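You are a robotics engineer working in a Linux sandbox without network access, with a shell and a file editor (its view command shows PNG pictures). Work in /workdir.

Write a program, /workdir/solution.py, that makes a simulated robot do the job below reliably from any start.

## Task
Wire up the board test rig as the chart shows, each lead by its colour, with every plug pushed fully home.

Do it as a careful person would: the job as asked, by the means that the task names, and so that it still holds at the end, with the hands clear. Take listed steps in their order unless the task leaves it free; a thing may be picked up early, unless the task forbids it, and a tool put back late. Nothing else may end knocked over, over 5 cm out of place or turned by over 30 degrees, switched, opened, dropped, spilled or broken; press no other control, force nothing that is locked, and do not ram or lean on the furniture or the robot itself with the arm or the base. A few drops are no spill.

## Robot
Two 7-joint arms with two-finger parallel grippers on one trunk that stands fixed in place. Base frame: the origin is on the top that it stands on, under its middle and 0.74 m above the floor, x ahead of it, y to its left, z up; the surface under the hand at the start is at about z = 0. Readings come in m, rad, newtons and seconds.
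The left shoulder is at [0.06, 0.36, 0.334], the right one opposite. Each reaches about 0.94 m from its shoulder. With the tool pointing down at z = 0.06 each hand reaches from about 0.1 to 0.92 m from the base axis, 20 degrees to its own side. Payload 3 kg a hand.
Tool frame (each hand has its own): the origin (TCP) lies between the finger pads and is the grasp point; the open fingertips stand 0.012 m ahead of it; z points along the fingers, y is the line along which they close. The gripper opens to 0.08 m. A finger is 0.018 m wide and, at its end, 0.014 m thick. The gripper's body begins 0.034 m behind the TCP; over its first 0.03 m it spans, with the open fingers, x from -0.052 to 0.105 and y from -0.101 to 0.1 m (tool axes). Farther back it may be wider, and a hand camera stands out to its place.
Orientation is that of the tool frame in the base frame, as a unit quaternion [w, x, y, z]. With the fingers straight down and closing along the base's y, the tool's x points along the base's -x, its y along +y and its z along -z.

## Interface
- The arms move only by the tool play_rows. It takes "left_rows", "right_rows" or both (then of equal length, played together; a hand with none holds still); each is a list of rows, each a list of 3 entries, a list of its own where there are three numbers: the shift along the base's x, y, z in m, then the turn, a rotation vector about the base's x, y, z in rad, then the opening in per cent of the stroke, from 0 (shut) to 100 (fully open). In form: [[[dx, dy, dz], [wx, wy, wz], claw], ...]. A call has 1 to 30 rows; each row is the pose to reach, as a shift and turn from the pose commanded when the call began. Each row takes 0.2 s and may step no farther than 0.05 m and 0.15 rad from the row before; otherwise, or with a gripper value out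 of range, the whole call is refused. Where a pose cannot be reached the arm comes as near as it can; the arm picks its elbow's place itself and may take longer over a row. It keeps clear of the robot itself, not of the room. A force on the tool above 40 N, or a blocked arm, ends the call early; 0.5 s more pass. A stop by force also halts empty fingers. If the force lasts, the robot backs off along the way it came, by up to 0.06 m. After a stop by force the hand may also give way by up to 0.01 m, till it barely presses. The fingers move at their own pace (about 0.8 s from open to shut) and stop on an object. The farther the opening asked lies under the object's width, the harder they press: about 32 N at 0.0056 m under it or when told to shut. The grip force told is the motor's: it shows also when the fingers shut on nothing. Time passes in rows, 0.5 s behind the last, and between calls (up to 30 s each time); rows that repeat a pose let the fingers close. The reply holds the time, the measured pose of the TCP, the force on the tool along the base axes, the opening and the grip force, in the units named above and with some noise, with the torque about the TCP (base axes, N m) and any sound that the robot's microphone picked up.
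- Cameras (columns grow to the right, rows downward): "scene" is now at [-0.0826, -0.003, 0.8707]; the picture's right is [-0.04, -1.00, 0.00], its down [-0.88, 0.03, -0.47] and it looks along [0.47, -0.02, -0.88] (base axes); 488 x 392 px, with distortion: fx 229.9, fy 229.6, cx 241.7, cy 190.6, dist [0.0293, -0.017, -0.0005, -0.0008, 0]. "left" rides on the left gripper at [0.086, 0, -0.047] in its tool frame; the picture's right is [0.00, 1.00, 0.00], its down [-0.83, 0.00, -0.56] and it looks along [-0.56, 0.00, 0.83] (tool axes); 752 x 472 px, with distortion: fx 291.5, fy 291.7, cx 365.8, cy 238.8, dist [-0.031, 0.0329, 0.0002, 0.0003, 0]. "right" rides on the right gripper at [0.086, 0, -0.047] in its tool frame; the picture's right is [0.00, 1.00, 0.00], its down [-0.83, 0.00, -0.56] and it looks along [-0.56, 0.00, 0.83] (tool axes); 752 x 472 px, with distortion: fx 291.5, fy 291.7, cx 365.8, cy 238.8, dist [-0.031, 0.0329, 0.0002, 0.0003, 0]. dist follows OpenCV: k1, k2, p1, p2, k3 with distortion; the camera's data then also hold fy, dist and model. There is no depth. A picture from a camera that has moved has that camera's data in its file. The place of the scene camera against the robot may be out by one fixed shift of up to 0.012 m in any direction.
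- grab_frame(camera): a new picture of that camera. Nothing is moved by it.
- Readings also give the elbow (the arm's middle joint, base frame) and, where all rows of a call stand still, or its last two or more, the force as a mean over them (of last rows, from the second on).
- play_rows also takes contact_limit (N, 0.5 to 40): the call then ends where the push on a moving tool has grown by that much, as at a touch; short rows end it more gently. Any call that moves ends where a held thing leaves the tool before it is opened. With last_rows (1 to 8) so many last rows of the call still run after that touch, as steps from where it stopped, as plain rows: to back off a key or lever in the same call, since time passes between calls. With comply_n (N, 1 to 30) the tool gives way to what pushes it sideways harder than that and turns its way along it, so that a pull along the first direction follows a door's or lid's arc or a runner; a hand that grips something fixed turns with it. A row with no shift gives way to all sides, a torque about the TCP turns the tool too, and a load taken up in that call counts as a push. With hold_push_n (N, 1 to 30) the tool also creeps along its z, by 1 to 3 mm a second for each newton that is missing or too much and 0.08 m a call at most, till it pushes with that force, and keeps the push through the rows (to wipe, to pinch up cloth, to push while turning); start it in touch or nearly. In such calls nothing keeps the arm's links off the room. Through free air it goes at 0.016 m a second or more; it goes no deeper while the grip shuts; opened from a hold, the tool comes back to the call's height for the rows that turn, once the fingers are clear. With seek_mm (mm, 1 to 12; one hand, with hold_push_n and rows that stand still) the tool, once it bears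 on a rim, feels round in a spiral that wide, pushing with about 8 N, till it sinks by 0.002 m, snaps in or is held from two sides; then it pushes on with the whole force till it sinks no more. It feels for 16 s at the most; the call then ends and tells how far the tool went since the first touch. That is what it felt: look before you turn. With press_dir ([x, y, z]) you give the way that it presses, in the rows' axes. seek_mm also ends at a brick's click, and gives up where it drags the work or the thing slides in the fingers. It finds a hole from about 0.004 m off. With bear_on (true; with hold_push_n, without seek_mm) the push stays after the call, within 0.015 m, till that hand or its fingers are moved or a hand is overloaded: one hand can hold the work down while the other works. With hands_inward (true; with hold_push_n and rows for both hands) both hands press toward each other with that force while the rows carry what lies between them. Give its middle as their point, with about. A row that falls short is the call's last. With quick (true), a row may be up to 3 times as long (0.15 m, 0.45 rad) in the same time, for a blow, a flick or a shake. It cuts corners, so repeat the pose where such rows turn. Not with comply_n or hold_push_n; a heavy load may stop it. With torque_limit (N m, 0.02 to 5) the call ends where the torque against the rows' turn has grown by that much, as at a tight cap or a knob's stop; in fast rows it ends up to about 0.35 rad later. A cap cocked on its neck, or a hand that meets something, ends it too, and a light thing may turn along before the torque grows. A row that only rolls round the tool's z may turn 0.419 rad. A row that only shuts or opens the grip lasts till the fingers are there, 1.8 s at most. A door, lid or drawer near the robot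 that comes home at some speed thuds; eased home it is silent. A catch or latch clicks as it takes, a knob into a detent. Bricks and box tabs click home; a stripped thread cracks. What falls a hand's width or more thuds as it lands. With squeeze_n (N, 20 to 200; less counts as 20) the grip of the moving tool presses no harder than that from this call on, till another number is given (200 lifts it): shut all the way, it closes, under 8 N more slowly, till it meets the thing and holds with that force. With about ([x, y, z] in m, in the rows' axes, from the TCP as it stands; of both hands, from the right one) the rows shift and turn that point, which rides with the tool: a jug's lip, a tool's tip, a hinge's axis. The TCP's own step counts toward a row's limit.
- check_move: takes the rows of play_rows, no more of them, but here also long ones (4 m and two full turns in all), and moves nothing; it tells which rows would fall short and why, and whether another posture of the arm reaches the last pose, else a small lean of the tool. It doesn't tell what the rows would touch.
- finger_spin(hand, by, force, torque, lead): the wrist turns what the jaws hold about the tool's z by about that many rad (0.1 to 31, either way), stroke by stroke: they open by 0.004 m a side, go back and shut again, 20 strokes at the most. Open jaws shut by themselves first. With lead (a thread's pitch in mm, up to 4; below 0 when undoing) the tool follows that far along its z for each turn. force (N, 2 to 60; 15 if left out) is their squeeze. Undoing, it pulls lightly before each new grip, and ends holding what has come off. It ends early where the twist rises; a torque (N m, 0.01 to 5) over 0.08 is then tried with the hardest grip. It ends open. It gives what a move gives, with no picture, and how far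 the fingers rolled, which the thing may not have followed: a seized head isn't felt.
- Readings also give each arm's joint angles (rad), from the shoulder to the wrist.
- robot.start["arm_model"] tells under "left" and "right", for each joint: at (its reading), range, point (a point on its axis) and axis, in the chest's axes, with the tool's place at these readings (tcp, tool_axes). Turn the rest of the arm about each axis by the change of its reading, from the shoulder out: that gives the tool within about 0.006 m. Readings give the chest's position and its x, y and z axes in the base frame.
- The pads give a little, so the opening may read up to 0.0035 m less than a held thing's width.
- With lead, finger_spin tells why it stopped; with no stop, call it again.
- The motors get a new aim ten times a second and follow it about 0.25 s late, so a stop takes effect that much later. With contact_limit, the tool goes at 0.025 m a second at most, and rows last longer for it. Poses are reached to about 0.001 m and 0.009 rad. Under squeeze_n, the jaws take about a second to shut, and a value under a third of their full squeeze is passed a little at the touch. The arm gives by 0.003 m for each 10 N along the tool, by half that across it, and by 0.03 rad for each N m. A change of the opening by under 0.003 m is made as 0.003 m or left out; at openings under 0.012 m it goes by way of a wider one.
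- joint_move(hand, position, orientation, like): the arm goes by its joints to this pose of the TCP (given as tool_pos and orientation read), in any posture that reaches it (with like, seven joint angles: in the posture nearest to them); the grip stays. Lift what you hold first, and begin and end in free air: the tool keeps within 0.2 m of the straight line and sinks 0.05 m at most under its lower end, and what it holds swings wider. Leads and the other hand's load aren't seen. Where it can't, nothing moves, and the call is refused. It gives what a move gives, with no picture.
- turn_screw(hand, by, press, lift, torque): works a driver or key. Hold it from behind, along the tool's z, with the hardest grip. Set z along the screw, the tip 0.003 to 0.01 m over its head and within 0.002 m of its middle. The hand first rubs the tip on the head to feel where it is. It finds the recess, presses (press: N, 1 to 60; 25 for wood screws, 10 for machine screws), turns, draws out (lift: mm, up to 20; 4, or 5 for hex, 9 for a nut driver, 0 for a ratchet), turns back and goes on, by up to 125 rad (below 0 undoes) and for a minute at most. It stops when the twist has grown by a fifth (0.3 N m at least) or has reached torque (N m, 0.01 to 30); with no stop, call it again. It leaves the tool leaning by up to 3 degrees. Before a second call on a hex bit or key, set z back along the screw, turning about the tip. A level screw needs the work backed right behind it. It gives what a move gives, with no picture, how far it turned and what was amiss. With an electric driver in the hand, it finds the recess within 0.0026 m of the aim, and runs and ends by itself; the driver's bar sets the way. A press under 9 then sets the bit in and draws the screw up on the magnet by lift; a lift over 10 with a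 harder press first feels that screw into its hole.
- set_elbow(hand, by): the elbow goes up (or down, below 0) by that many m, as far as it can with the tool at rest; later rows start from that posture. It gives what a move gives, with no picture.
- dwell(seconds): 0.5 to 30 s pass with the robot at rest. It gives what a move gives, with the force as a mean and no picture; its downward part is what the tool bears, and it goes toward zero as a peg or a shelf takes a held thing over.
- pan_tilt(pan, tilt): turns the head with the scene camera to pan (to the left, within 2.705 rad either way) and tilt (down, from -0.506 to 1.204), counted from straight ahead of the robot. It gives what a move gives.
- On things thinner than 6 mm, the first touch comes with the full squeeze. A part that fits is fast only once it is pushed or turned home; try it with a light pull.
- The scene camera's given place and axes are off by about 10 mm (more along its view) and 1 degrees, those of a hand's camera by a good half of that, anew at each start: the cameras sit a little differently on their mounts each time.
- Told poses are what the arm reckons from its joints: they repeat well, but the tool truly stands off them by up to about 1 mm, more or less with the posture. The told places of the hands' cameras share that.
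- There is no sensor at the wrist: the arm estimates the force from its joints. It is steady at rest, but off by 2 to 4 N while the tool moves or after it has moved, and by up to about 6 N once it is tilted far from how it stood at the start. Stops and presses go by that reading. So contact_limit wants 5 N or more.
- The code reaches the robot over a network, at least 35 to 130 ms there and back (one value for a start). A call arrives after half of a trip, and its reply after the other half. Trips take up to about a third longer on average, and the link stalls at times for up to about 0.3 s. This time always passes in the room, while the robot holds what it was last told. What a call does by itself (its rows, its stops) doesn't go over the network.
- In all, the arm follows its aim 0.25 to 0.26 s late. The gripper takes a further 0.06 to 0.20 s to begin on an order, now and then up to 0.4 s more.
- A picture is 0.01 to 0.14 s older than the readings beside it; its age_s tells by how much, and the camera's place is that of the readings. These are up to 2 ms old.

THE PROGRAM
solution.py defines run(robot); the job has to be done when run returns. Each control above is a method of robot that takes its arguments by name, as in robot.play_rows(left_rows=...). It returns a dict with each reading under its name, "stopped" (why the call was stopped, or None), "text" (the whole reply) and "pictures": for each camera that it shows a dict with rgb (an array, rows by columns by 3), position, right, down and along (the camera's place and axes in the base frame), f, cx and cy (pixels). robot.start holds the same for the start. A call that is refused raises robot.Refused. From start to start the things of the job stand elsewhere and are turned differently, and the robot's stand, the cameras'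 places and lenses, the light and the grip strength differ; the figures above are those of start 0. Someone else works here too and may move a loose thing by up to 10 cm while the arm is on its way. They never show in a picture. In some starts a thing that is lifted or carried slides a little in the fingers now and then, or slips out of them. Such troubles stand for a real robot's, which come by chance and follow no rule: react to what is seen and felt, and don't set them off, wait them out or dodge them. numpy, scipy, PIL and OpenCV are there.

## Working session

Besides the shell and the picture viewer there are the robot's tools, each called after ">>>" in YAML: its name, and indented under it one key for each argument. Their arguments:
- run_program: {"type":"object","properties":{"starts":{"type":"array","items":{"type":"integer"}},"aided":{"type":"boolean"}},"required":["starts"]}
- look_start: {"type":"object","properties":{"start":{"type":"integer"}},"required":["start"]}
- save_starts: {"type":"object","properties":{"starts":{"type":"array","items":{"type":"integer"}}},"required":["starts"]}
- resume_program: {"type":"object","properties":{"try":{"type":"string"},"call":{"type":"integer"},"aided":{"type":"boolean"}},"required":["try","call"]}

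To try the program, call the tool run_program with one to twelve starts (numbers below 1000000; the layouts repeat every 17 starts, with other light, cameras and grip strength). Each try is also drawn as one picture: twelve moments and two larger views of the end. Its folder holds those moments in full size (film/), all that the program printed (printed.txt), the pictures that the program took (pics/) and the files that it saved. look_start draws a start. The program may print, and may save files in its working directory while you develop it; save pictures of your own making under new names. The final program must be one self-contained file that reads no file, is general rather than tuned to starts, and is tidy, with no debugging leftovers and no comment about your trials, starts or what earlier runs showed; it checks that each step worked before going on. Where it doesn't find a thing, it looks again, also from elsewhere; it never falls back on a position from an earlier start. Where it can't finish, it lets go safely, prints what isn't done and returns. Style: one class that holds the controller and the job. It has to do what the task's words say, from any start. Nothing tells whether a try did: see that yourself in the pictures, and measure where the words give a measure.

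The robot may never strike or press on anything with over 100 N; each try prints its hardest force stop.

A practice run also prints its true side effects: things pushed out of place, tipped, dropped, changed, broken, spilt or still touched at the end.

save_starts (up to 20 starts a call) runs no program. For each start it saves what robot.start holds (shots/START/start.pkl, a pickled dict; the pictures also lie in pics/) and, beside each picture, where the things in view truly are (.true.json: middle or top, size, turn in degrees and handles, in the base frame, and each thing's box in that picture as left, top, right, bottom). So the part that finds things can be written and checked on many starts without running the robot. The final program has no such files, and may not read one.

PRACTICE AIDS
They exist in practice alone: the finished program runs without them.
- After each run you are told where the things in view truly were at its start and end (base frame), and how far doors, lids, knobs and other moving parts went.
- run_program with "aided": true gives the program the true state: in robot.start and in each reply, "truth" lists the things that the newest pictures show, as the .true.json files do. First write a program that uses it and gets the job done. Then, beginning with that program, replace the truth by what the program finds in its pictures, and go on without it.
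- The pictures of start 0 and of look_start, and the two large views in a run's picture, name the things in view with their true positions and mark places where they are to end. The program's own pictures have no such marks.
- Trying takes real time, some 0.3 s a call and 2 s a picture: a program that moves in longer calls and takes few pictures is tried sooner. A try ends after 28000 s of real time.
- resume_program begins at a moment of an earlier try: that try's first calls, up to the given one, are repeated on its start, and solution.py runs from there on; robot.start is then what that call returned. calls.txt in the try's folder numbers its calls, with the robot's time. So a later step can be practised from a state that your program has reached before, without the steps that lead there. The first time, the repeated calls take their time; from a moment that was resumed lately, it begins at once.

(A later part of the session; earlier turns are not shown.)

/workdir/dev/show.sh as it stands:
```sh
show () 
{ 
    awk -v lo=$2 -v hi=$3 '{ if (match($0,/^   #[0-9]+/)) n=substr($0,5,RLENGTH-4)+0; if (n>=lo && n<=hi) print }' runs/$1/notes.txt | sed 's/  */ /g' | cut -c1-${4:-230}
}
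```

View /tmp/m.png

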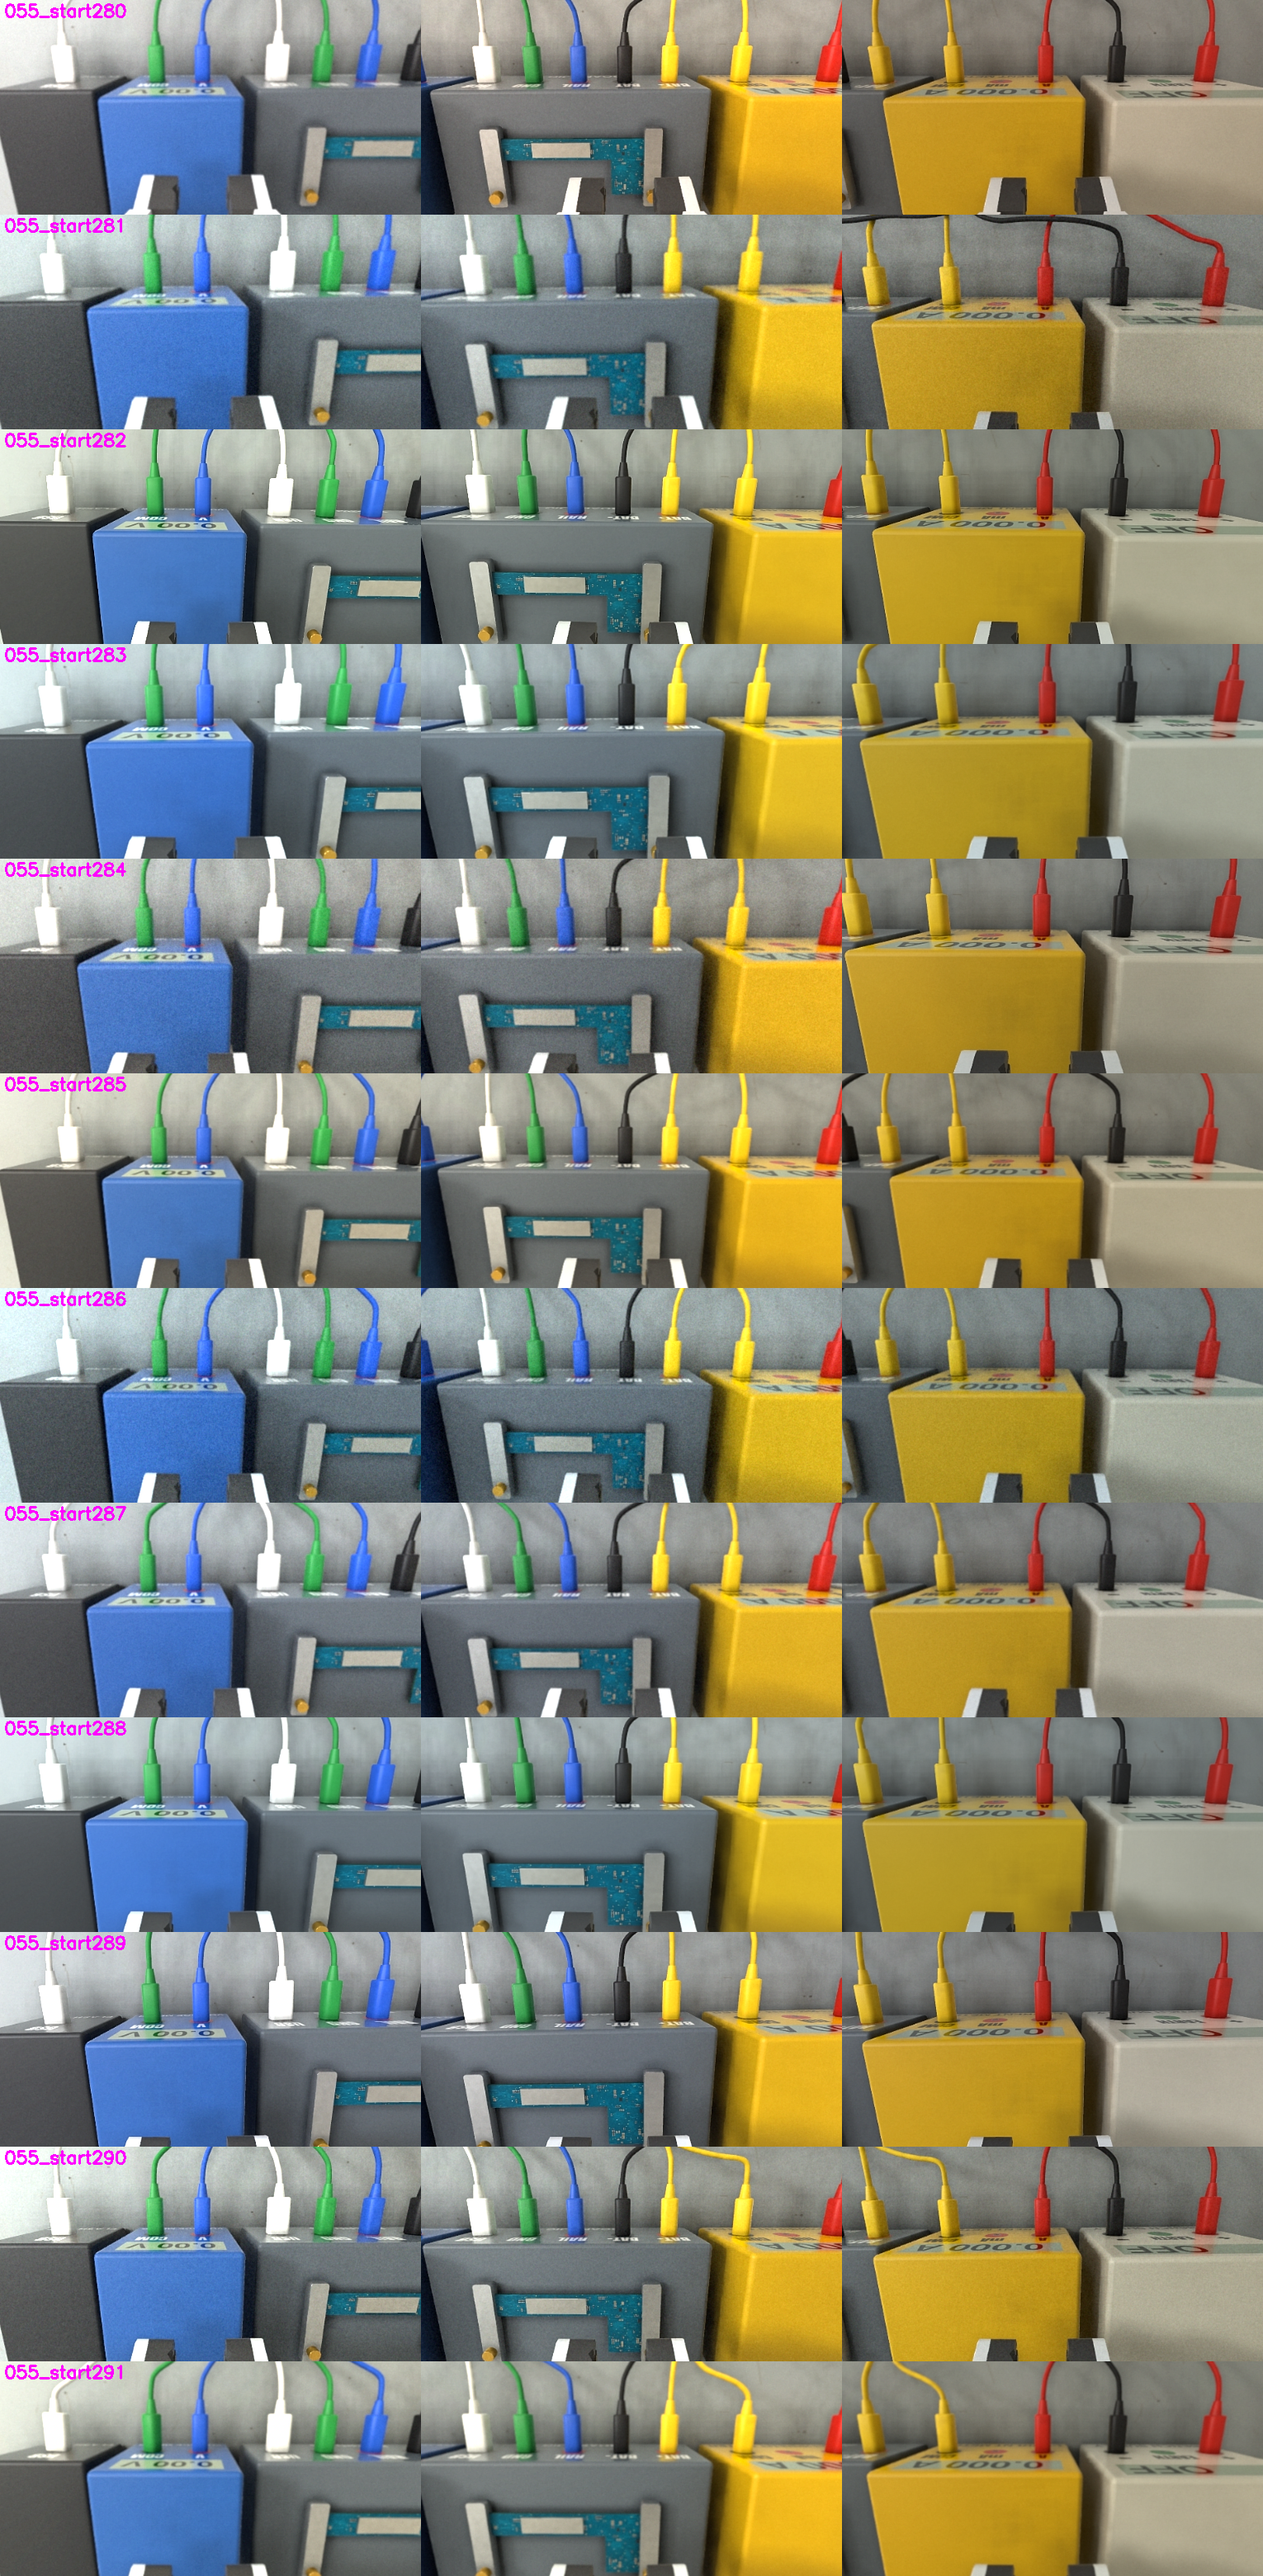

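```bash
cd /workdir; ls; ls dev | head -100; . dev/show.sh; show 055_start286 500 516; show 055_start290 250 265
```

```text
dev
pics
runs
shots
solution.py
src
start0
base.py
cam.py
ed.py
endpics.py
ev.py
ex1.py
ex2.py
ex3.py
ex4.py
ex5.py
ex6.py
ex7.py
ex8.py
exroll.sh
final_045.py
hook.py
keep_041.py
keep_sol.py
kin.py
m4.py
mk.sh
mkset.py
mkset2.py
mont.py
mot.py
over.py
pics.py
res.py
res2.py
sc.py
show.sh
sock.py
sol.py
src_v1
src_v10
src_v11
src_v12
src_v13
src_v14
src_v15
src_v2
src_v3
src_v4
src_v5
src_v6
src_v7
src_v8
src_v9
stat.py
t100.py
t101.py
t102.py
t110.py
t111.py
t112.py
t113.py
t114.py
t115.py
t120.py
t121.py
t122.py
t123.py
t124.py
t125.py
t126.py
t130.py
t131.py
t132.py
t133.py
t134.py
t140.py
t141.py
t20.py
t21.py
t22.py
t23.py
t24.py
t30.py
t31.py
t32.py
t33.py
t40.py
t41.py
t42.py
t43.py
t44.py
t45.py
t50.py
t51.py
t52.py
t53.py
t54.py
t60.py
t61.py
t62.py
t63.py
t64.py
t65.py
t70.py
t71.py
 #500 play_ r t1006 [-41.5 -0. 2. ] -> [ 357.4 -285.3 51.8] F [0.6 1.1 0.5] g10.9 q 
 #501 play_ r t1009 [ 0. 0. 43.2] -> [ 357.3 -285.9 95.4] F [ 0.9 -0.6 -1. ] g10.9 q [ 2. 0.3 -1.3 2.9 2. 0.1 -1.3] 
> lay_down (PLUG r <green [ 350.2 -108.6 7. ] yaw -72 c1.93> >voltage meter COM <at [-21. 0.] yaw 0.8 tilt 0.30 b0 l0 h6> land None cost 1.8)
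= laying_pose (0.200, [ 321.6 -108.5 15.3] e[180. 17.2 180. ])
 #502 play_ r t1012 [-14.3 70.9 -0.2] -> [ 343.5 -214. 94.6] F [ 0.7 0.3 -0.2] g10.9 q [ 1.9 0.2 -1. 2.8 1.9 -0. -1. ] 
 #503 joint r t1014 -> [ 343.7 -215.1 95.2] F [ 1.1 -1. 0.3] g10.9 q [ 1.7 0.2 -0.8 2.7 2.2 -0.1 -1.3] 
 #504 play_ r t1017 [-14.9 71.1 -0.1] -> [ 327.5 -143.6 95. ] F [0.4 0.6 0.3] g10.9 q [ 1.3 0.2 -0.2 2.6 2.2 -0.3 -1.2] 
 #505 play_ r t1020 [-5.9 35.1 0. ] -> [ 321.8 -109.2 95.1] F [2. 0.1 0.7] g10.9 q [ 1.2 0.3 -0.1 2.5 2.3 -0.3 -1.2] 
 #506 play_ r t1020 [ -0.2 0.7 -39.8] -> [ 322.3 -108. 55.4] F [-1. 0.3 0.4] g10.9 q 
 #507 play_ r t1023 [ -0.7 -0.5 -40.1] -> [ 321.1 -108.3 16.4] F [ 2.6 -0.3 3.6] g10.9 q 
 #508 play_ r t1024 [0. 0. 0.] -> [ 321.1 -108.2 15.2] F [1.3 0.1 1.9] g19.9 q 
 #509 play_ r t1030 [ 0. 0. 119.8] -> [ 321.2 -108.3 135.1] F [ 1. -0.3 0. ] g19.9 q [ 1. 0.2 0.1 2.5 2.4 -0.4 -1.4] 
 #510 play_ r t1034 [97.5 0. 35. ] -> [ 418.6 -108.8 169.9] F [-0.6 -0.6 -0.4] g19.9 q [ 0.6 0.3 0.2 2.2 2.6 -0.5 -1.9] 
 #511 play_ r t1036 [ 0. 0. 80.1] -> [ 418.4 -109. 199.3] F [ 0.7 -0.4 -0.3] g19.9 q [ 1. 0.2 -0.3 2.2 2.9 -0.6 -2.2] 
 #512 play_ r t1038 [ 0. 0. 50.7] -> [ 418.4 -110.1 202.8] F [0.7 0.2 1.3] g19.9 q [ 1. 0.2 -0.3 2.2 2.9 -0.6 -2.2] 
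> reseat (green, voltage meter COM)
 #513 joint r t1040 -> [568.9 -17.6 200.6] F [0.6 0.3 0.5] g19.9 q [ 0.4 0.3 0.3 2.1 1.9 0.1 -1.4] STOP stopped (right hand): the force on the tool passed its limit at 56 N (the readings are from after the stop); the commanded pos
!! reseat RuntimeError('stopped (right hand): the force on the tool passed its limit at 56 N (the readings are from after the stop); the commanded pose is now the measured one')
PRINT Trouble: stopped (right hand): the force on the tool passed its limit at 56 N (the readings are from after the stop); the commanded pose is now the measured one
> let_go ()
 #514 play_ r t1043 [ 0. 0. 49.4] -> [568.6 -17.7 251. ] F [ 1.5 -1.9 0.9] g19.9 q [ 0.4 0.2 0.3 2.2 1.6 0.1 -1. ] 
> reseat (green, voltage meter COM)
 #515 joint r t1046 -> [ 525.8 -117.9 213.2] F [0.7 0.2 1. ] g19.9 q [ 1.5 0. -1. 2.5 0.8 0.4 -0.3] 
 #516 joint r t1048 -> [ 511.6 -151.7 200.4] F [-0.1 0. -0.1] g19.9 q [ 1.9 0.3 -1.5 2.4 0.9 0.7 -0.4] 
 #250 play_ l t545 [-13.9 0. 2. ] -> [408.8 309.4 49.6] F [ 0.6 -1.1 -0.3] g10.8 q 
 #251 play_ l t548 [ 0. 0. 45.4] -> [407.8 309.2 95. ] F [ 0. -1.5 -1.8] g10.8 q [ 2. 0.7 -1.3 2.8 2.3 0.4 -1.4] 
> lay_down (PLUG l <red [331.2 55.2 7.3] yaw -15 c1.89> >supply + <at [-21. 0.] yaw 0.0 tilt 0.50 b0 l86 h0> land None cost 1.0)
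= laying_pose (0.889, [342.2 83.2 17. ] e[180. 28.6 180. ])
 #252 play_ l t552 [-21.9 -75.3 0. ] -> [386.8 233.3 95. ] F [ 0.2 -1.1 -0.9] g10.8 q [ 2.1 0.7 -1.2 2.8 2.3 0.2 -1.2] 
 #253 play_ l t555 [-22.7 -74.8 0. ] -> [363.7 159.1 95.2] F [ 0.5 -1.6 -0.1] g10.8 q [ 2.1 0.6 -1.1 2.7 2.3 0. -1.1] 
 #254 play_ l t559 [-21.5 -75.9 -0.2] -> [341.9 83.1 95.1] F [ 0.8 -1.9 -0.1] g10.8 q [ 2. 0.5 -0.7 2.5 2.2 -0.2 -0.9] 
 #255 joint l t560 -> [341.9 83.2 95. ] F [ 0.8 -1.9 -0.1] g10.8 q [ 2. 0.5 -0.7 2.5 2.2 -0.2 -0.9] 
 #256 play_ l t561 [ 0.3 -0. -38. ] -> [343.2 83.4 57.1] F [-0.1 -1. -0.1] g10.8 q 
 #257 play_ l t564 [ -1. -0.2 -40.1] -> [341.1 83. 18.6] F [-1.4 -1.7 1. ] g10.8 q STOP stopped in row 9 (left hand): the force on the tool changed by as much as was asked; the commanded pose now lies on the row's line 
 #258 play_ l t565 [0. 0. 0.] -> [341.1 83. 18.6] F [-1.4 -1.7 0.4] g19.8 q 
 #259 play_ l t571 [ 0. 0. 116.4] -> [341.8 82.5 135.2] F [-0.7 -1.4 -0.5] g19.8 q [ 1.8 0.3 -0.6 2.5 2.1 -0.4 -1. ] 
 #260 play_ l t576 [128.2 0. 35. ] -> [469.8 83. 170.1] F [-1.2 -2.5 1.3] g19.8 q [ 1.1 0.3 -0.3 2.2 2.4 -0.4 -1.6] 
 #261 play_ l t580 [ 0. 0. 79.9] -> [469.6 83.2 250.4] F [-0.5 -1.8 -0.4] g19.8 q [ 1.3 0.2 -0.6 2. 2.7 -0.6 -2. ] 
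> reseat (red, supply +)
 #262 joint l t583 -> [606.8 -27.6 230.8] F [-0.2 -2.9 1.1] g19.8 q [ 0.5 0.4 0.2 2. 1.6 0.2 -1.2] STOP stopped (left hand): the force on the tool passed its limit at 40 N (the readings are from after the stop); the commanded pose
!! reseat RuntimeError('stopped (left hand): the force on the tool passed its limit at 40 N (the readings are from after the stop); the commanded pose is now the measured one')
PRINT Trouble: stopped (left hand): the force on the tool passed its limit at 40 N (the readings are from after the stop); the commanded pose is now the measured one
> let_go ()
 #263 play_ l t585 [ 0. 0. 19.2] -> [606.5 -27.1 249.6] F [ 0. -2.5 0.3] g19.8 q [ 0.5 0.3 0.2 2. 1.5 0.2 -1.2] 
> reseat (red, supply +)
 #264 joint l t587 -> [555.8 141.6 200.1] F [-0.5 -1.3 -0.4] g19.8 q [ 1.1 0.2 -0.7 2.3 0.7 0.6 -0.3] 
 #265 joint l t588 -> [515.8 277.1 159.9] F [ 0.3 0. -0.3] g19.8 q [ 1.1 0.3 -1. 2.3 0.4 1. -0.2] 
```

```bash
cd /workdir; wc -l src/*; cat src/c_kin.py
```

```text
    75 src/a_head.py
    59 src/b_geom.py
   187 src/c_kin.py
    59 src/d_cam.py
   176 src/e_sock.py
   275 src/f_plug.py
   327 src/g_plan.py
   810 src/h_job.py
  1968 total

# ---------------------------------------------------------------- the arms

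def arm_model(told, chest):
    """An arm's joints; the last one's range is cut short, so that each turn of the hand is reached one way only."""
    axes, ranges = np.array(told["axis"]), np.array(told["range"])
    ranges[6] = np.clip(ranges[6], -3.0, 3.0)
    return SimpleNamespace(
        at=np.array(told["at"]), range=ranges, point=np.array(told["point"]) + chest,
        axis=axes / np.linalg.norm(axes, axis=1, keepdims=True),
        tool=(np.array(told["tcp"]) + chest, np.array(told["tool_axes"]).T))


def turns(axis, angles):
    return turn(np.outer(angles, axis))


def forward(arm, angles):
    """For each row of joint angles: the tool's position and rotation, and the joints' points and axes."""
    rotation, shift = np.tile(np.eye(3), (len(angles), 1, 1)), np.zeros((len(angles), 3))
    points, axes = [], []
    for point, axis, angle in zip(arm.point, arm.axis, (angles - arm.at).T):
        points.append(rotation @ point + shift)
        axes.append(rotation @ axis)
        rotation = rotation @ turns(axis, angle)
        shift = points[-1] - rotation @ point
    return rotation @ arm.tool[0] + shift, rotation @ arm.tool[1], np.stack(points, 1), np.stack(axes, 1)


def angle_about(axis, start, end):
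    start, end = (v - np.outer(v @ axis, axis) for v in (np.atleast_2d(start), np.atleast_2d(end)))
    return np.arctan2(np.cross(start, end) @ axis, np.sum(start * end, 1))


def two_turns(a, b, start, end, branch):
    """The angles about a and about b that carry start to end, b turning first; NaN where there are none."""
    cosine, normal = a @ b, np.cross(a, b)
    along_a = (cosine * (start @ b) - end @ a) / (cosine ** 2 - 1)
    along_b = (cosine * (end @ a) - start @ b) / (cosine ** 2 - 1)
    rest = np.sum(start * start, -1) - along_a ** 2 - along_b ** 2 - 2 * along_a * along_b * cosine
    rest = branch * np.sqrt(np.where(rest >= 0, rest, np.nan) / (normal @ normal))
    between = np.outer(along_a, a) + np.outer(along_b, b) + np.outer(rest, normal)
    return angle_about(a, between, end), angle_about(b, start, between)


def postures(arm, pose, count):
    """Joint angles that reach a pose: every solution for count settings of the last joint."""
    axis, point = arm.axis, arm.point
    whole = compose(pose, invert(arm.tool))
    last = np.linspace(*arm.range[6], count) - arm.at[6]
    wrist_turn = whole[1] @ turns(axis[6], -last)
    shoulder = np.einsum("nji,j->ni", wrist_turn, point[0] - place(whole, point[6])) + point[6] - point[4]
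    forearm, upper_arm = point[4] - point[3], point[0] - point[3]
    cosine = ((forearm @ forearm + upper_arm @ upper_arm - np.sum(shoulder ** 2, 1))
              / (2 * np.linalg.norm(forearm) * np.linalg.norm(upper_arm)))
    straight = angle_about(axis[3], forearm, upper_arm)[0]
    elbow = straight - np.arccos(np.clip(cosine, -1, 1)) * np.sign(straight)
    elbow_turn = turns(axis[3], elbow)
    bent = np.einsum("nji,j->ni", elbow_turn, upper_arm) - forearm
    solutions = []
    for wrist_branch, shoulder_branch in itertools.product((1, -1), repeat=2):
        fifth, sixth = two_turns(axis[4], axis[5], shoulder, bent, wrist_branch)
        real = np.isfinite(fifth) & (np.abs(cosine) < 1)
        fifth, sixth = np.nan_to_num([fifth, sixth])
        upper = wrist_turn @ (elbow_turn @ turns(axis[4], fifth) @ turns(axis[5], sixth)).swapaxes(1, 2)
        first, second = np.nan_to_num(two_turns(axis[0], axis[1], axis[2], upper @ axis[2], shoulder_branch))
        roll = (turns(axis[0], first) @ turns(axis[1], second)).swapaxes(1, 2) @ upper
        third = angle_about(axis[2], axis[3], roll @ axis[3])
        solutions.append(np.c_[first, second, third, elbow, fifth, sixth, last][real] + arm.at)
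    middle = arm.range.mean(1)
    angles = (np.vstack(solutions) - middle + np.pi) % (2 * np.pi) - np.pi + middle
    return angles[(margins(arm, angles) > 0).all(1)]


def margins(arm, angles):
    """How far the joints are from their limits. A forearm that is turned over meets the upper arm sooner."""
    room = np.minimum(angles - arm.range[:, 0], arm.range[:, 1] - angles)
    room[:, 3] -= np.interp(np.abs(angles[:, 4]), (2.1, 2.4, 2.65), (0.0, 0.135, 0.19))
    return room


def inward(arm):
    """1 or -1: the direction along y in which the other arm stands."""
    return -np.sign(arm.point[0, 1])


def strain(arm, angles):
    """How awkward postures are: near joint limits, a singularity, the mast or the other arm, or elbow out or low."""
    def over(amount):
        return np.maximum(amount, 0) ** 2

    tool, rotation, points, axes = forward(arm, angles)
    corners = tool[:, None] + HAND_CORNERS @ rotation.swapaxes(1, 2)
    margin = margins(arm, angles)
    jacobian = np.concatenate([np.cross(axes, tool[:, None] - points), 0.3 * axes], 2)
    shoulder, elbow, wrist = arm.point[0], points[:, 3], points[:, 5]
    outward = -inward(arm) * elbow[:, 1]
    other = np.array([shoulder, shoulder + [0.03, 0, 0.33], PARK * [1, -inward(arm), 1] + [-0.15, 0, 0.1]]) * [1, -1, 1]
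    return ((20 * over(0.4 - margin) + 200 * over(0.15 - margin) + 2000 * over(0.05 - margin)).sum(1)
            + 300 * over(0.1 - np.linalg.svd(jacobian, compute_uv=False)[:, -1])
            + 3000 * over(outward - 0.35) + 100 * over(0.45 - elbow[:, 2]) + 2000 * over(0.03 - outward)
            + 3000 * over(0.19 - segment_distance(elbow, *MAST))
            + sum(1500 * over(0.3 - segment_distance(wrist, *link)) for link in zip(other, other[1:]))
            + sum(5000 * over(0.18 - segment_distance(corners, base * [1, 1, 0], base)).sum(1)
                  for base in (shoulder, other[0]))
            + 5000 * over(0.11 - segment_distance(corners, *MAST)).sum(1)
            + 600 * over(inward(arm) * tool[:, 1] - 0.17)
            + 1000 * over(0.3 - outward) * (tool[:, 2] > PARK[2] - 0.01)
            + 3 * over(np.abs(angles[:, 0] - 1.6) - 0.4) + 100 * over(-angles[:, 1])
            + 0.5 * np.maximum(-angles[:, 4], 0) + 30 * over(-1.3 - angles[:, 4]))


def least_strain(arm, pose):
    angles = postures(arm, pose, 60)
    return strain(arm, angles).min() if len(angles) else np.inf


def easier_posture(arm, pose, angles):
    """The easiest posture that the arm can take from its present one without the tool straying from its pose."""
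    options = np.vstack([postures(arm, pose, 240), angles])
    astray = np.max([np.linalg.norm(forward(arm, angles + share * (options - angles))[0] - pose[0], axis=1)
                     for share in (0.3, 0.6)], axis=0)
    return options[np.argmin(strain(arm, options) + np.sum((options - angles) ** 2, 1) + 1000 * (astray > 0.025))]


def poses_between(start, goal):
    shift, swing = goal[0] - start[0], turn_between(start[1], goal[1])
    count = int(max(2, np.linalg.norm(shift) / 0.04, np.linalg.norm(swing) / 0.15)) + 1
    return [(start[0] + shift * k / count, turn(swing * k / count) @ start[1]) for k in range(count + 1)]


def ways_out(arm, angles, position):
    """Easy poses in the open with their joint angles, first those that a cramped arm reaches best.

    On its way there, the hand should neither sink nor swing out toward the chart.
    """
    options = []
    for x, z in itertools.product((0.42, 0.5), (0.3, 0.4)):
        pose = np.array([x, 0.7 * position[1], z]), fingers_down()
        for like in postures(arm, pose, 20):
            way = angles + np.linspace(0.2, 1, 6)[:, None] * (like - angles)
            costs, (xs, _, zs) = strain(arm, way), forward(arm, way)[0].T
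            astray = 200 * max(position[2] - zs.min(), 0) + 10000 * max(xs.max() - 0.51, 0)
            options.append((costs.mean() + costs[-1] + astray, pose, like))
    return [option[1:] for option in sorted(options, key=lambda option: option[0])]


def plan_path(arm, angles, corners, onward, tolerance, gentle):
    """Poses with joint angles that lead along straight lines through corners in easy postures, or None.

    The last posture is one from which the arm can go on smoothly through the poses onward.
    On a gentle path the poses are close together and the posture changes little.
    """
    poses, ends = corners[:1], []
    for start, goal in itertools.pairwise([*corners, *onward]):
        poses += poses_between(start, goal)[1:]
        ends.append(len(poses) - 1)
    last = ends[len(corners) - 2]
    choices, links, totals = [angles[None]], [], np.zeros(1)
    for k in range(1, len(poses)):
        options = postures(arm, poses[k], 240)
        if len(options):
            change = np.sum((options[:, None] - choices[-1]) ** 2, 2)
            sums = totals + (0.5 * change + 0.3 * change ** 2) * (20 if gentle or k > last else 1)
            totals = sums.min(1) + strain(arm, options) * (2 if k >= last and k in ends else 0.3)
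            choices.append(options)
            links.append(sums.argmin(1))
        elif k <= last:
            return None
    index, path = totals.argmin(), [angles] * len(choices)
    for k in range(len(choices) - 1, 0, -1):
        path[k], index = choices[k][index], links[k - 1][index]

    def keeps_to_line(i, j):
        shares = np.linspace(0, 1, 9)[:, None]
        positions, rotations, _, _ = forward(arm, path[i] + shares * (path[j] - path[i]))
        wanted = turn(shares * turn_between(poses[i][1], poses[j][1])) @ poses[i][1]
        astray = Rotation.from_matrix(rotations @ wanted.swapaxes(1, 2)).magnitude().max()
        return max(segment_distance(positions, poses[i][0], poses[j][0]).max(), astray / 10) < tolerance

    stops = [0]
    for end in ends[:len(corners) - 1]:
        while stops[-1] < end:
            i = stops[-1]
            farthest = min(end, i + 2) if gentle else end
            stops.append(next((j for j in range(farthest, i + 1, -1) if keeps_to_line(i, j)), i + 1))
    return [(poses[k], path[k]) for k in stops[1:]]
```

```bash
cd /workdir; sed -n 1,420p src/h_job.py
```

```text
# ---------------------------------------------------------------- the controller and the job

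class RigWirer:
    """One hand works at a time while the other waits aside. A step that fails raises RuntimeError."""

    def __init__(self, robot):
        self.robot = robot
        self.state = robot.start
        self.hand = None
        self.arms, self.nominal, self.opening, self.mount_error, self.rigs = {}, {}, {}, {}, {}
        for hand in HANDS:
            self.arms[hand] = arm_model(robot.start["arm_model"][hand], np.array(robot.start["chest position"]))
            self.nominal[hand] = compose(invert(self.pose(hand)), told_pose(robot.start["pictures"][hand]))
            self.opening[hand] = robot.start[hand + "_finger_gap"]
            self.mount_error[hand] = np.zeros(6)
        self.wiring = {}
        self.plugged = {}
        self.doubtful = set()
        self.suspected = set()
        self.loose = {colour: [] for colour in PLUGS}
        self.linked = set()
        self.moves = dict.fromkeys(PLUGS, 0)
        self.missed = []
        self.held = None
        self.squeeze = FULL_GRIP
        self.heard = {"snap": 0, "pop": 0}

    # ------------------------------------------------------------ readings and motion

    @property
    def arm(self):
        return self.arms[self.hand]

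    @property
    def rig(self):
        return self.rigs[self.hand]

    @property
    def gap(self):
        return self.state[self.hand + "_finger_gap"]

    @property
    def force(self):
        return np.array(self.state.get(self.hand + "_mean force", self.state[self.hand + "_force"]))

    @property
    def angles(self):
        return np.array(self.state[self.hand + "_joint angles"])

    def pose(self, hand=None):
        hand = hand or self.hand
        rotation = Rotation.from_quat(np.roll(self.state[hand + "_orientation"], -1))
        return np.array(self.state[hand + "_tool_pos"]), rotation.as_matrix()

    def call(self, control, **arguments):
        """Calls one of the robot's controls, and listens for plugs that snap in or pop out."""
        reply = control(**arguments)
        for sound in self.heard:
            self.heard[sound] += str(reply.get("heard")).count(sound)
        return reply

    def picture(self, camera):
        return self.call(self.robot.grab_frame, camera=camera)["pictures"][camera]

    def look(self):
        return make_view(self.picture(self.hand), self.nominal[self.hand], self.mount_error[self.hand])

    def play(self, shift=(0, 0, 0), swing=(0, 0, 0), step=0.02, hold=0, **limits):
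        """Shifts and turns the tool evenly. With limits, tells whether one of them stopped the motion."""
        count = int(np.clip(np.ceil(max(np.linalg.norm(shift) / step, np.linalg.norm(swing) / 0.1)), 1, 30 - hold))
        claw = float(np.clip(100 * self.opening[self.hand] / STROKE, 0, 100))
        rows = [[[float(v) * k / count for v in shift], [float(v) * k / count for v in swing], claw]
                for k in [*range(1, count + 1), *[count] * hold]]
        self.state = self.call(self.robot.play_rows, **{self.hand + "_rows": rows}, squeeze_n=self.squeeze, **limits)
        if self.state["stopped"] and not limits:
            raise RuntimeError(self.state["stopped"])
        return bool(self.state["stopped"])

    def move(self, goal, **options):
        """A short straight move. With limits, tells whether one of them stopped it."""
        position, rotation = self.pose()
        stopped = self.play(goal[0] - position, turn_between(rotation, goal[1]), **options)
        if not stopped and np.linalg.norm(self.pose()[0] - goal[0]) > 0.008:
            raise RuntimeError("the arm fell short of its goal")
        return stopped

    def set_fingers(self, opening, squeeze=FULL_GRIP):
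        self.opening[self.hand], self.squeeze = opening, squeeze
        self.play(hold=2)

    def travel(self, *goals, tolerance=0.015, onward=()):
        """A long move near the straight lines through some poses, in postures that keep the elbow in and up."""
        for cramped in [False] if self.held else [abs(self.angles[4]) > 2.7, True]:
            if cramped:
                any(self.joint_move(*way) for way in ways_out(self.arm, self.angles, self.pose()[0])[:30:5])
            path = plan_path(self.arm, self.angles, [self.pose(), *goals], onward, tolerance, bool(self.held))
            if path and all((self.carry if self.held else self.joint_move)(*stop) for stop in path):
                return
        raise RuntimeError("the way is out of the arm's reach")

    def drive(self, control, **arguments):
        self.state = self.call(control, hand=self.hand, **arguments)
        if self.state["stopped"]:
            raise RuntimeError(self.state["stopped"])

    def joint_move(self, goal, like):
        """Takes the arm to a pose in a given posture, and tells whether the robot found a way."""
        with contextlib.suppress(self.robot.Refused):
            self.drive(self.robot.joint_move, position=goal[0].tolist(), like=like.tolist(),
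                       orientation=np.roll(Rotation.from_matrix(goal[1]).as_quat(), 1).tolist())
            return True
        return False

    def carry(self, goal, like):
        """A slow move that ends as soon as the held lead pulls. An arm that strays from its posture is set right."""
        position, rotation = self.pose()
        if self.play(goal[0] - position, turn_between(rotation, goal[1]), step=0.01, contact_limit=10):
            raise RuntimeError("the lead is caught or has left the fingers")
        if self.gap < EMPTY_GAP:
            raise RuntimeError("the lead has left the fingers")
        arrived = np.linalg.norm(self.pose()[0] - goal[0]) < 0.008
        extra = strain(self.arm, self.angles[None])[0] - strain(self.arm, like[None])[0]
        delicate = goal[0][2] > 0.15 or max(like[4], self.angles[4]) > 1.5
        if not arrived or extra > 6 or delicate and np.abs(self.angles - like).max() > 0.3:
            if self.joint_move(goal, like):
                return True
            self.ease()
        return arrived

    def ease(self):
        """Brings a strained arm into an easier posture, above all to keep its elbow off the wall."""
        if strain(self.arm, self.angles[None])[0] > 8:
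            self.joint_move(self.pose(), easier_posture(self.arm, self.pose(), self.angles))

    def rise(self, height=CLEAR_HEIGHT):
        """Takes the hand straight up, and frees the open fingers of a cable that holds them back."""
        for opening, reach, limit in ((0.07, 1, 10), (0.006, 1, 10), (0.07, 1, 10), (0.07, 2, 10), (0.006, 2, 10),
                                      (0.07, 2, 22), (0.006, 1, 22)):
            up = height - self.pose()[0][2]
            if up < 0.01 or not self.play([0, 0, up], step=0.006, contact_limit=limit) or self.held:
                return
            self.shed_cable(opening, reach)
        raise RuntimeError("a cable holds the hand back")

    def withdraw(self):
        """Takes the hand up clear of all leads, and forward to the rig's front if the arm has much more room there."""
        (x, y, z), rotation = self.pose()
        front = min((rig[0][0] for rig in self.rigs.values()), default=x)
        above, ahead = (least_strain(self.arm, (np.array([at, y, FREE_HEIGHT]), rotation)) for at in (x, front))
        if z < CLEAR_HEIGHT and above > ahead + 6:
            self.rise()
            self.play([front - x, 0, 0.035], step=0.006, contact_limit=10)
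        self.rise(FREE_HEIGHT)

    def shed_cable(self, opening, reach):
        """A cable sticks to a finger or hangs round both: they open wide and give way to its pull, or they shut."""
        position, rotation = self.pose()
        side = rotation[:, 1] * np.sign(self.force @ rotation[:, 1])
        self.play([0, 0, np.clip(0.075 - position[2], -0.02 * reach, 0)])
        if opening > 0.01:
            self.opening[self.hand] = opening
            self.play(0.04 * reach * side * [1, 1, 0], step=0.008, hold=3, contact_limit=10)
        else:
            self.set_fingers(0.0, LIGHT_GRIP)
            self.set_fingers(self.gap + opening)

    def unfold(self):
        """Draws the hand back and up, and turns the shoulder round for the work while the upper arm is upright."""
        self.opening[self.hand], (x, _, z) = 0.0, self.pose()[0]
        self.play([min(0.46 - x, 0), 0, max(0.52 - z, 0)], hold=2)
        positions, rotations, _, _ = forward(self.arm, UNFOLDING)
        for position, rotation, like in zip(positions, rotations, UNFOLDING):
            self.joint_move((position, rotation), like)

    def park(self):
        self.rise()
        self.travel((PARK * [1, -inward(self.arm), 1], fingers_down(0, 0.7)), tolerance=0.05)

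    def use(self, hand):
        if hand != self.hand:
            self.park()
            self.hand = hand
            self.travel((np.array([0.42, -0.2 * inward(self.arms[hand]), 0.35]), fingers_down()), tolerance=0.05)

    # ------------------------------------------------------------ finding the rig

    def find_rig(self):
        """Parks the hands, spots the rig and reads its chart with the head, and measures it with each hand."""
        for self.hand in HANDS:
            self.park()
        pan, tilt = self.state["head pan, tilt"]
        for turn_by, lift_by in ((0, 0), (0, 0.15), (0.3, 0.1), (-0.3, 0.1)):
            if turn_by or lift_by:
                self.state = self.call(self.robot.pan_tilt, pan=pan + turn_by, tilt=tilt - lift_by)
            view = make_view(self.picture("scene"))
            guess = spot_rig(view)
            self.wiring = guess and read_chart(view, guess) or self.wiring
            if guess and self.wiring:
                break
        else:
            raise RuntimeError("the rig and its chart were not found")
        for hand in HANDS:
            self.use(hand)
            guess = self.measure_rig(guess)
            for aside in (0.0, -0.2 * inward(self.arms[hand])):
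                self.look_down(place(guess, [-0.19, aside, 0]), 0.24)
                self.note_links()

    def measure_rig(self, guess):
        """Pictures of the sockets from several sides give the rig's pose and how the camera sits."""
        side = 1 if self.hand == "left" else -1
        for extra in (0.0, 0.03, -0.03):
            pictures, rig = [], None
            for back, aside, height, yaw, tilt in ((0.10, 0.10, 0.15, 0.0, 0.5), (0.09, 0.02, 0.10, 0.3, 0.4),
                                                   (0.09, 0.14, 0.10, -0.3, 0.4), (0.07, 0.06, 0.07, 0.0, 0.2)):
                self.travel((place(rig or guess, [-back, side * aside + extra, height]),
                             fingers_down(side * yaw, tilt)), tolerance=0.025)
                pictures.append(self.picture(self.hand))
                rig = rig or match_sockets(make_view(pictures[-1]), guess)
                if rig is None:
                    break
            self.rise()
            result = rig and adjust(pictures, self.nominal[self.hand], rig)
            if result:
                self.rigs[self.hand], self.mount_error[self.hand] = result
                return self.rig
        raise RuntimeError("the sockets were not found")

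    # ------------------------------------------------------------ finding the plugs

    def free_sockets(self, colour):
        return [name for name in self.wiring[colour] if name not in self.plugged]

    def middle(self, colour):
        """The place along the rig midway between a lead's sockets."""
        return np.mean([SOCKETS[name] for name in self.wiring[colour]])

    def note_links(self):
        """Notes the leads that cross, but go to such different parts of the rig that they must not be hooked."""
        self.linked |= {pair for pair in crossings(self.loose) if np.ptp([*map(self.middle, pair)]) > 0.15}

    def look_down(self, point, height=0.15, nearest=-0.09):
        """Maps the bench from above a point and notes the loose plugs that show."""
        if point[1] * inward(self.arm) > 0.2 and len(self.rigs) == 2:
            self.use("left" if point[1] > 0 else "right")
        x, y, _ = within(self.rig, point)
        self.rise()
        self.travel((place(self.rig, [min(x, nearest) + 0.065, y, height]), self.rig[1] @ fingers_down(0, -0.35)))
        bench = bench_map(self.look(), self.rig, self.plugged)
        counts = {colour: len(self.free_sockets(colour)) for colour in self.wiring}
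        bench.leads = map_leads(bench, self.rig, self.plugged)
        bench.plugs = {colour: find_plugs(bench, self.rig, colour)[:count] if count else []
                       for colour, count in counts.items()}
        for colour, found in bench.plugs.items():
            for plug in found:
                survey_plug(plug, bench)
            unseen = [old for old in self.loose[colour] if (height > 0.2 or not on_map(bench, old.middle))
                      and all(np.linalg.norm(old.middle - plug.middle) > 0.03 for plug in found)]
            self.loose[colour] = (found + unseen)[:counts[colour]]
        return bench

    def survey(self):
        for y in sorted((-0.19, 0.19), key=lambda y: abs(y - self.pose()[0][1])):
            self.look_down(np.array([self.rig[0][0] - 0.19, y, 0]), 0.24)
        self.note_links()

    def locate(self, colour, rank=lambda plug: 0):
        """A bench map from above a lead's loose plugs, or above the first in rank if they lie apart.

        The bench is searched if they are not where they were last seen.
        """
        search = [(-0.17, y, 0.24) for y in (0.25, -0.25)] + [(-0.1, y, 0.15) for y in np.arange(-0.3, 0.41, 0.14)]
        search += [(-0.26, y, 0.24) for y in (0.35, 0.12, -0.12, -0.35)]
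        asides = itertools.cycle((0.0, 0.0, 0.045, -0.045, 0.09, -0.09))
        for looks in range(24):
            if self.loose[colour]:
                self.loose[colour].sort(key=rank)
                points = [plug.middle for plug in self.loose[colour]]
                point = np.mean(points, 0) if np.ptp(points, axis=0).max() < 0.09 else points[0]
                del self.loose[colour][0]
                bench = self.look_down(point + [0, next(asides), 0])
                if any(np.linalg.norm(plug.middle - point) < 0.06 or looks > 2 for plug in bench.plugs[colour]):
                    return bench
            elif search:
                x, y, height = search.pop(0)
                self.look_down(place(self.rig, [x, y, 0]), height)
        raise LookupError("no loose plug was found")

    # ------------------------------------------------------------ handling a plug

    def check_hold(self, shape):
        if not 2 * shape.half_width - 0.0028 < self.gap < shape.widest:
            raise RuntimeError("the plug is not between the fingers")

    def take(self, step):
        """Shuts the fingers on a plug, or lightly on its cable. A plug for a socket is taken higher and flattened."""
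        plug, grasp = step.plug, step.grasp
        self.missed.append(grasp)
        height = max(grasp.height, plug.shape.half_height - 0.0018) if step.name else grasp.height
        tool = shifted(self.approach(plug, grasp, step.bench), [0, 0, height - grasp.height])
        self.move(tool, step=0.002, hold=2, contact_limit=7)
        short = self.pose()[0] - tool[0]
        if np.linalg.norm(short) > 0.0055 or height + short[2] > plug.shape.half_height + 0.0005:
            raise RuntimeError("something lies under the hand")
        self.set_fingers(0.0, FULL_GRIP if grasp.on_body and not step.name else LIGHT_GRIP)
        if step.name and self.gap > THICKEST_CABLE:
            self.flatten(height + short[2] + 0.002)
        if grasp.on_body:
            self.check_hold(plug.shape)
        elif not EMPTY_GAP < self.gap < (THICKEST_CABLE if grasp.behind else plug.shape.widest):
            raise RuntimeError("the cable is not between the fingers")
        self.missed.pop()

    def approach(self, plug, grasp, bench):
        """Brings the open fingers right over a grasp; gives its pose after a second look from close by.

        Among hanging cables the fingers come down shut and push them aside, so that none gets between them.
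        """
        tool, sweeping = grasp.tool, grasp.hanging > 4
        self.travel((np.r_[tool[0][:2], CLEAR_HEIGHT], tool[1]), onward=[tool, *grasp.onward])
        self.opening[self.hand] = 0.0 if sweeping else grasp.opening
        self.move(shifted(tool, [0, 0, 0.046]), hold=1)
        if grasp.behind < 0.015:
            pose, fits = fit_plug(self.look(), grey_near(bench, plug.middle), plug.colour, plug.pose,
                                  [0.002, 0.003, 0.001, 0.05, 0.03, 0.06], 10.0)
            if fits.sum() > 20 and fits.mean() > 0.4:
                tool = grasp_pose(pose, grasp)
            elif grasp.hanging + grasp.lying == 0 and misses_near(tool, self.missed) < 2:
                raise RuntimeError("the plug is no longer where it was seen")
        above = shifted(tool, [0, 0, 0.0145 - grasp.height])
        if sweeping:
            start = shifted(above, sweep_start(self.rig, self.plugged, plug, tool))
            self.move(shifted(start, [0, 0, 0.032]), hold=1)
            self.move(start, step=0.005, contact_limit=8)
            self.move(above, step=0.005, contact_limit=8)
            self.set_fingers(grasp.opening)
        else:
            self.move(shifted(above, [0, 0, 0.006]))
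        return tool

    def flatten(self, press):
        """Presses a lightly held plug onto the bench, since its cable may have tipped it, and then grips it hard."""
        top = self.pose()[0][2]
        self.play([0, 0, -press], step=0.002, hold=2)
        self.set_fingers(0.0)
        self.play([0, 0, press - top + self.pose()[0][2]], hold=1)

    def draw_back(self, grasp):
        """Brings the held plug far enough from the rig to pass up by its knobs and the plugs that are in."""
        x, y, _ = within(self.rig, self.pose()[0])
        crowded = any(abs(SOCKETS[name] - y) < 0.05 + grasp.behind for name in self.plugged)
        room = x + min((0.08 if crowded else 0.055) + grasp.behind, 0.14)
        if room > 0.002:
            self.play(-room * self.rig[1][:, 0] + [0, 0, 0.002], step=0.005, contact_limit=25)

    def lift(self, plug, grasp):
        """Draws a plug out from under the cables that cross it or that its pin could scoop up, and lifts it."""
        tip, way = plug.shape.pin + 0.008, 0.0
        for points, rear in ((plug.hanging, -0.02 - 2 * grasp.behind), (plug.lying, -0.002)):
            x, y, _ = within(plug.pose, points).T
            crossing = x[(np.abs(y) < 0.009) & (x > rear) & (x < tip)]
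            if len(crossing) > 10:
                way = max(way, min(tip + 0.004 - np.median(crossing), 0.045))
        if way:
            self.play(-way * grasp.ahead + [0, 0, 0.003], step=0.005, contact_limit=8)
        self.draw_back(grasp)
        self.rise(CARRY_HEIGHT)

    def lay_out(self, step):
        """Lifts a whole lead till it hangs free of all others, and lands its far plug on a clear spot."""
        colour = step.plug.colour
        self.travel(*step.lifting, onward=step.landing[:1], tolerance=0.025)
        self.linked = {pair for pair in self.linked if colour not in pair}
        self.travel(*step.landing, onward=[(step.far_spot + [0.02, 0, CARRY_HEIGHT], fingers_down(0, step.grasp.tilt))])
        self.loose[colour], step.spots = [laid_plug(step.far_spot)], step.near_spots

    def lay_down(self, step):
        """Lays the held plug on a clear place, trailing it so that it lies straight."""
        plug, grasp = step.plug, step.grasp
        _, pose = laying_pose(self.arm, step.spots, grasp)
        trail = np.array([0 if grasp.on_body else min(grasp.behind, 0.04), 0, 0])
        self.travel((np.r_[(pose[0] + trail)[:2], CARRY_HEIGHT], pose[1]), onward=[pose])
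        self.move(shifted(pose, trail + [0, 0, 0.04]))
        self.move(pose, step=0.005, contact_limit=7)
        self.loose[plug.colour] = [laid_plug(pose[0] * [1, 1, 0] + [grasp.behind, 0, 0]), *self.other_plugs(plug)]
        self.release()

    def other_plugs(self, plug):
        return [other for other in self.loose[plug.colour] if other is not plug]

    def release(self):
        """Opens the fingers and takes them up.

        A cable may cling to one of them. So they shut once more, and rise till a plugged lead would be taut.
        """
        self.held, cable = None, self.gap < THICKEST_CABLE
        self.set_fingers(max(self.gap + 0.009, 0.015))
        if cable:
            self.rise(CARRY_HEIGHT)
            self.set_fingers(0.0, LIGHT_GRIP)
            self.set_fingers(0.015)
        self.withdraw()
        if cable and self.plugged:
            self.ease()
            self.rise(TAUT_HEIGHT)

    def let_go(self):
        """After a step that failed: lays down whatever is held and takes the hand up out of the way."""
        if self.held and self.gap > EMPTY_GAP:
            try:
                self.draw_back(self.held.grasp)
                self.rise(CARRY_HEIGHT)
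                self.lay_down(self.held)
            except RuntimeError as trouble:
                print(f"The plug is put down on the spot: {trouble}")
        if self.opening[self.hand] == 0 and self.gap > EMPTY_GAP:
            self.play([0, 0, min(0.018 - self.pose()[0][2], 0)], step=0.005, contact_limit=8)
            self.release()
        self.held = None
```

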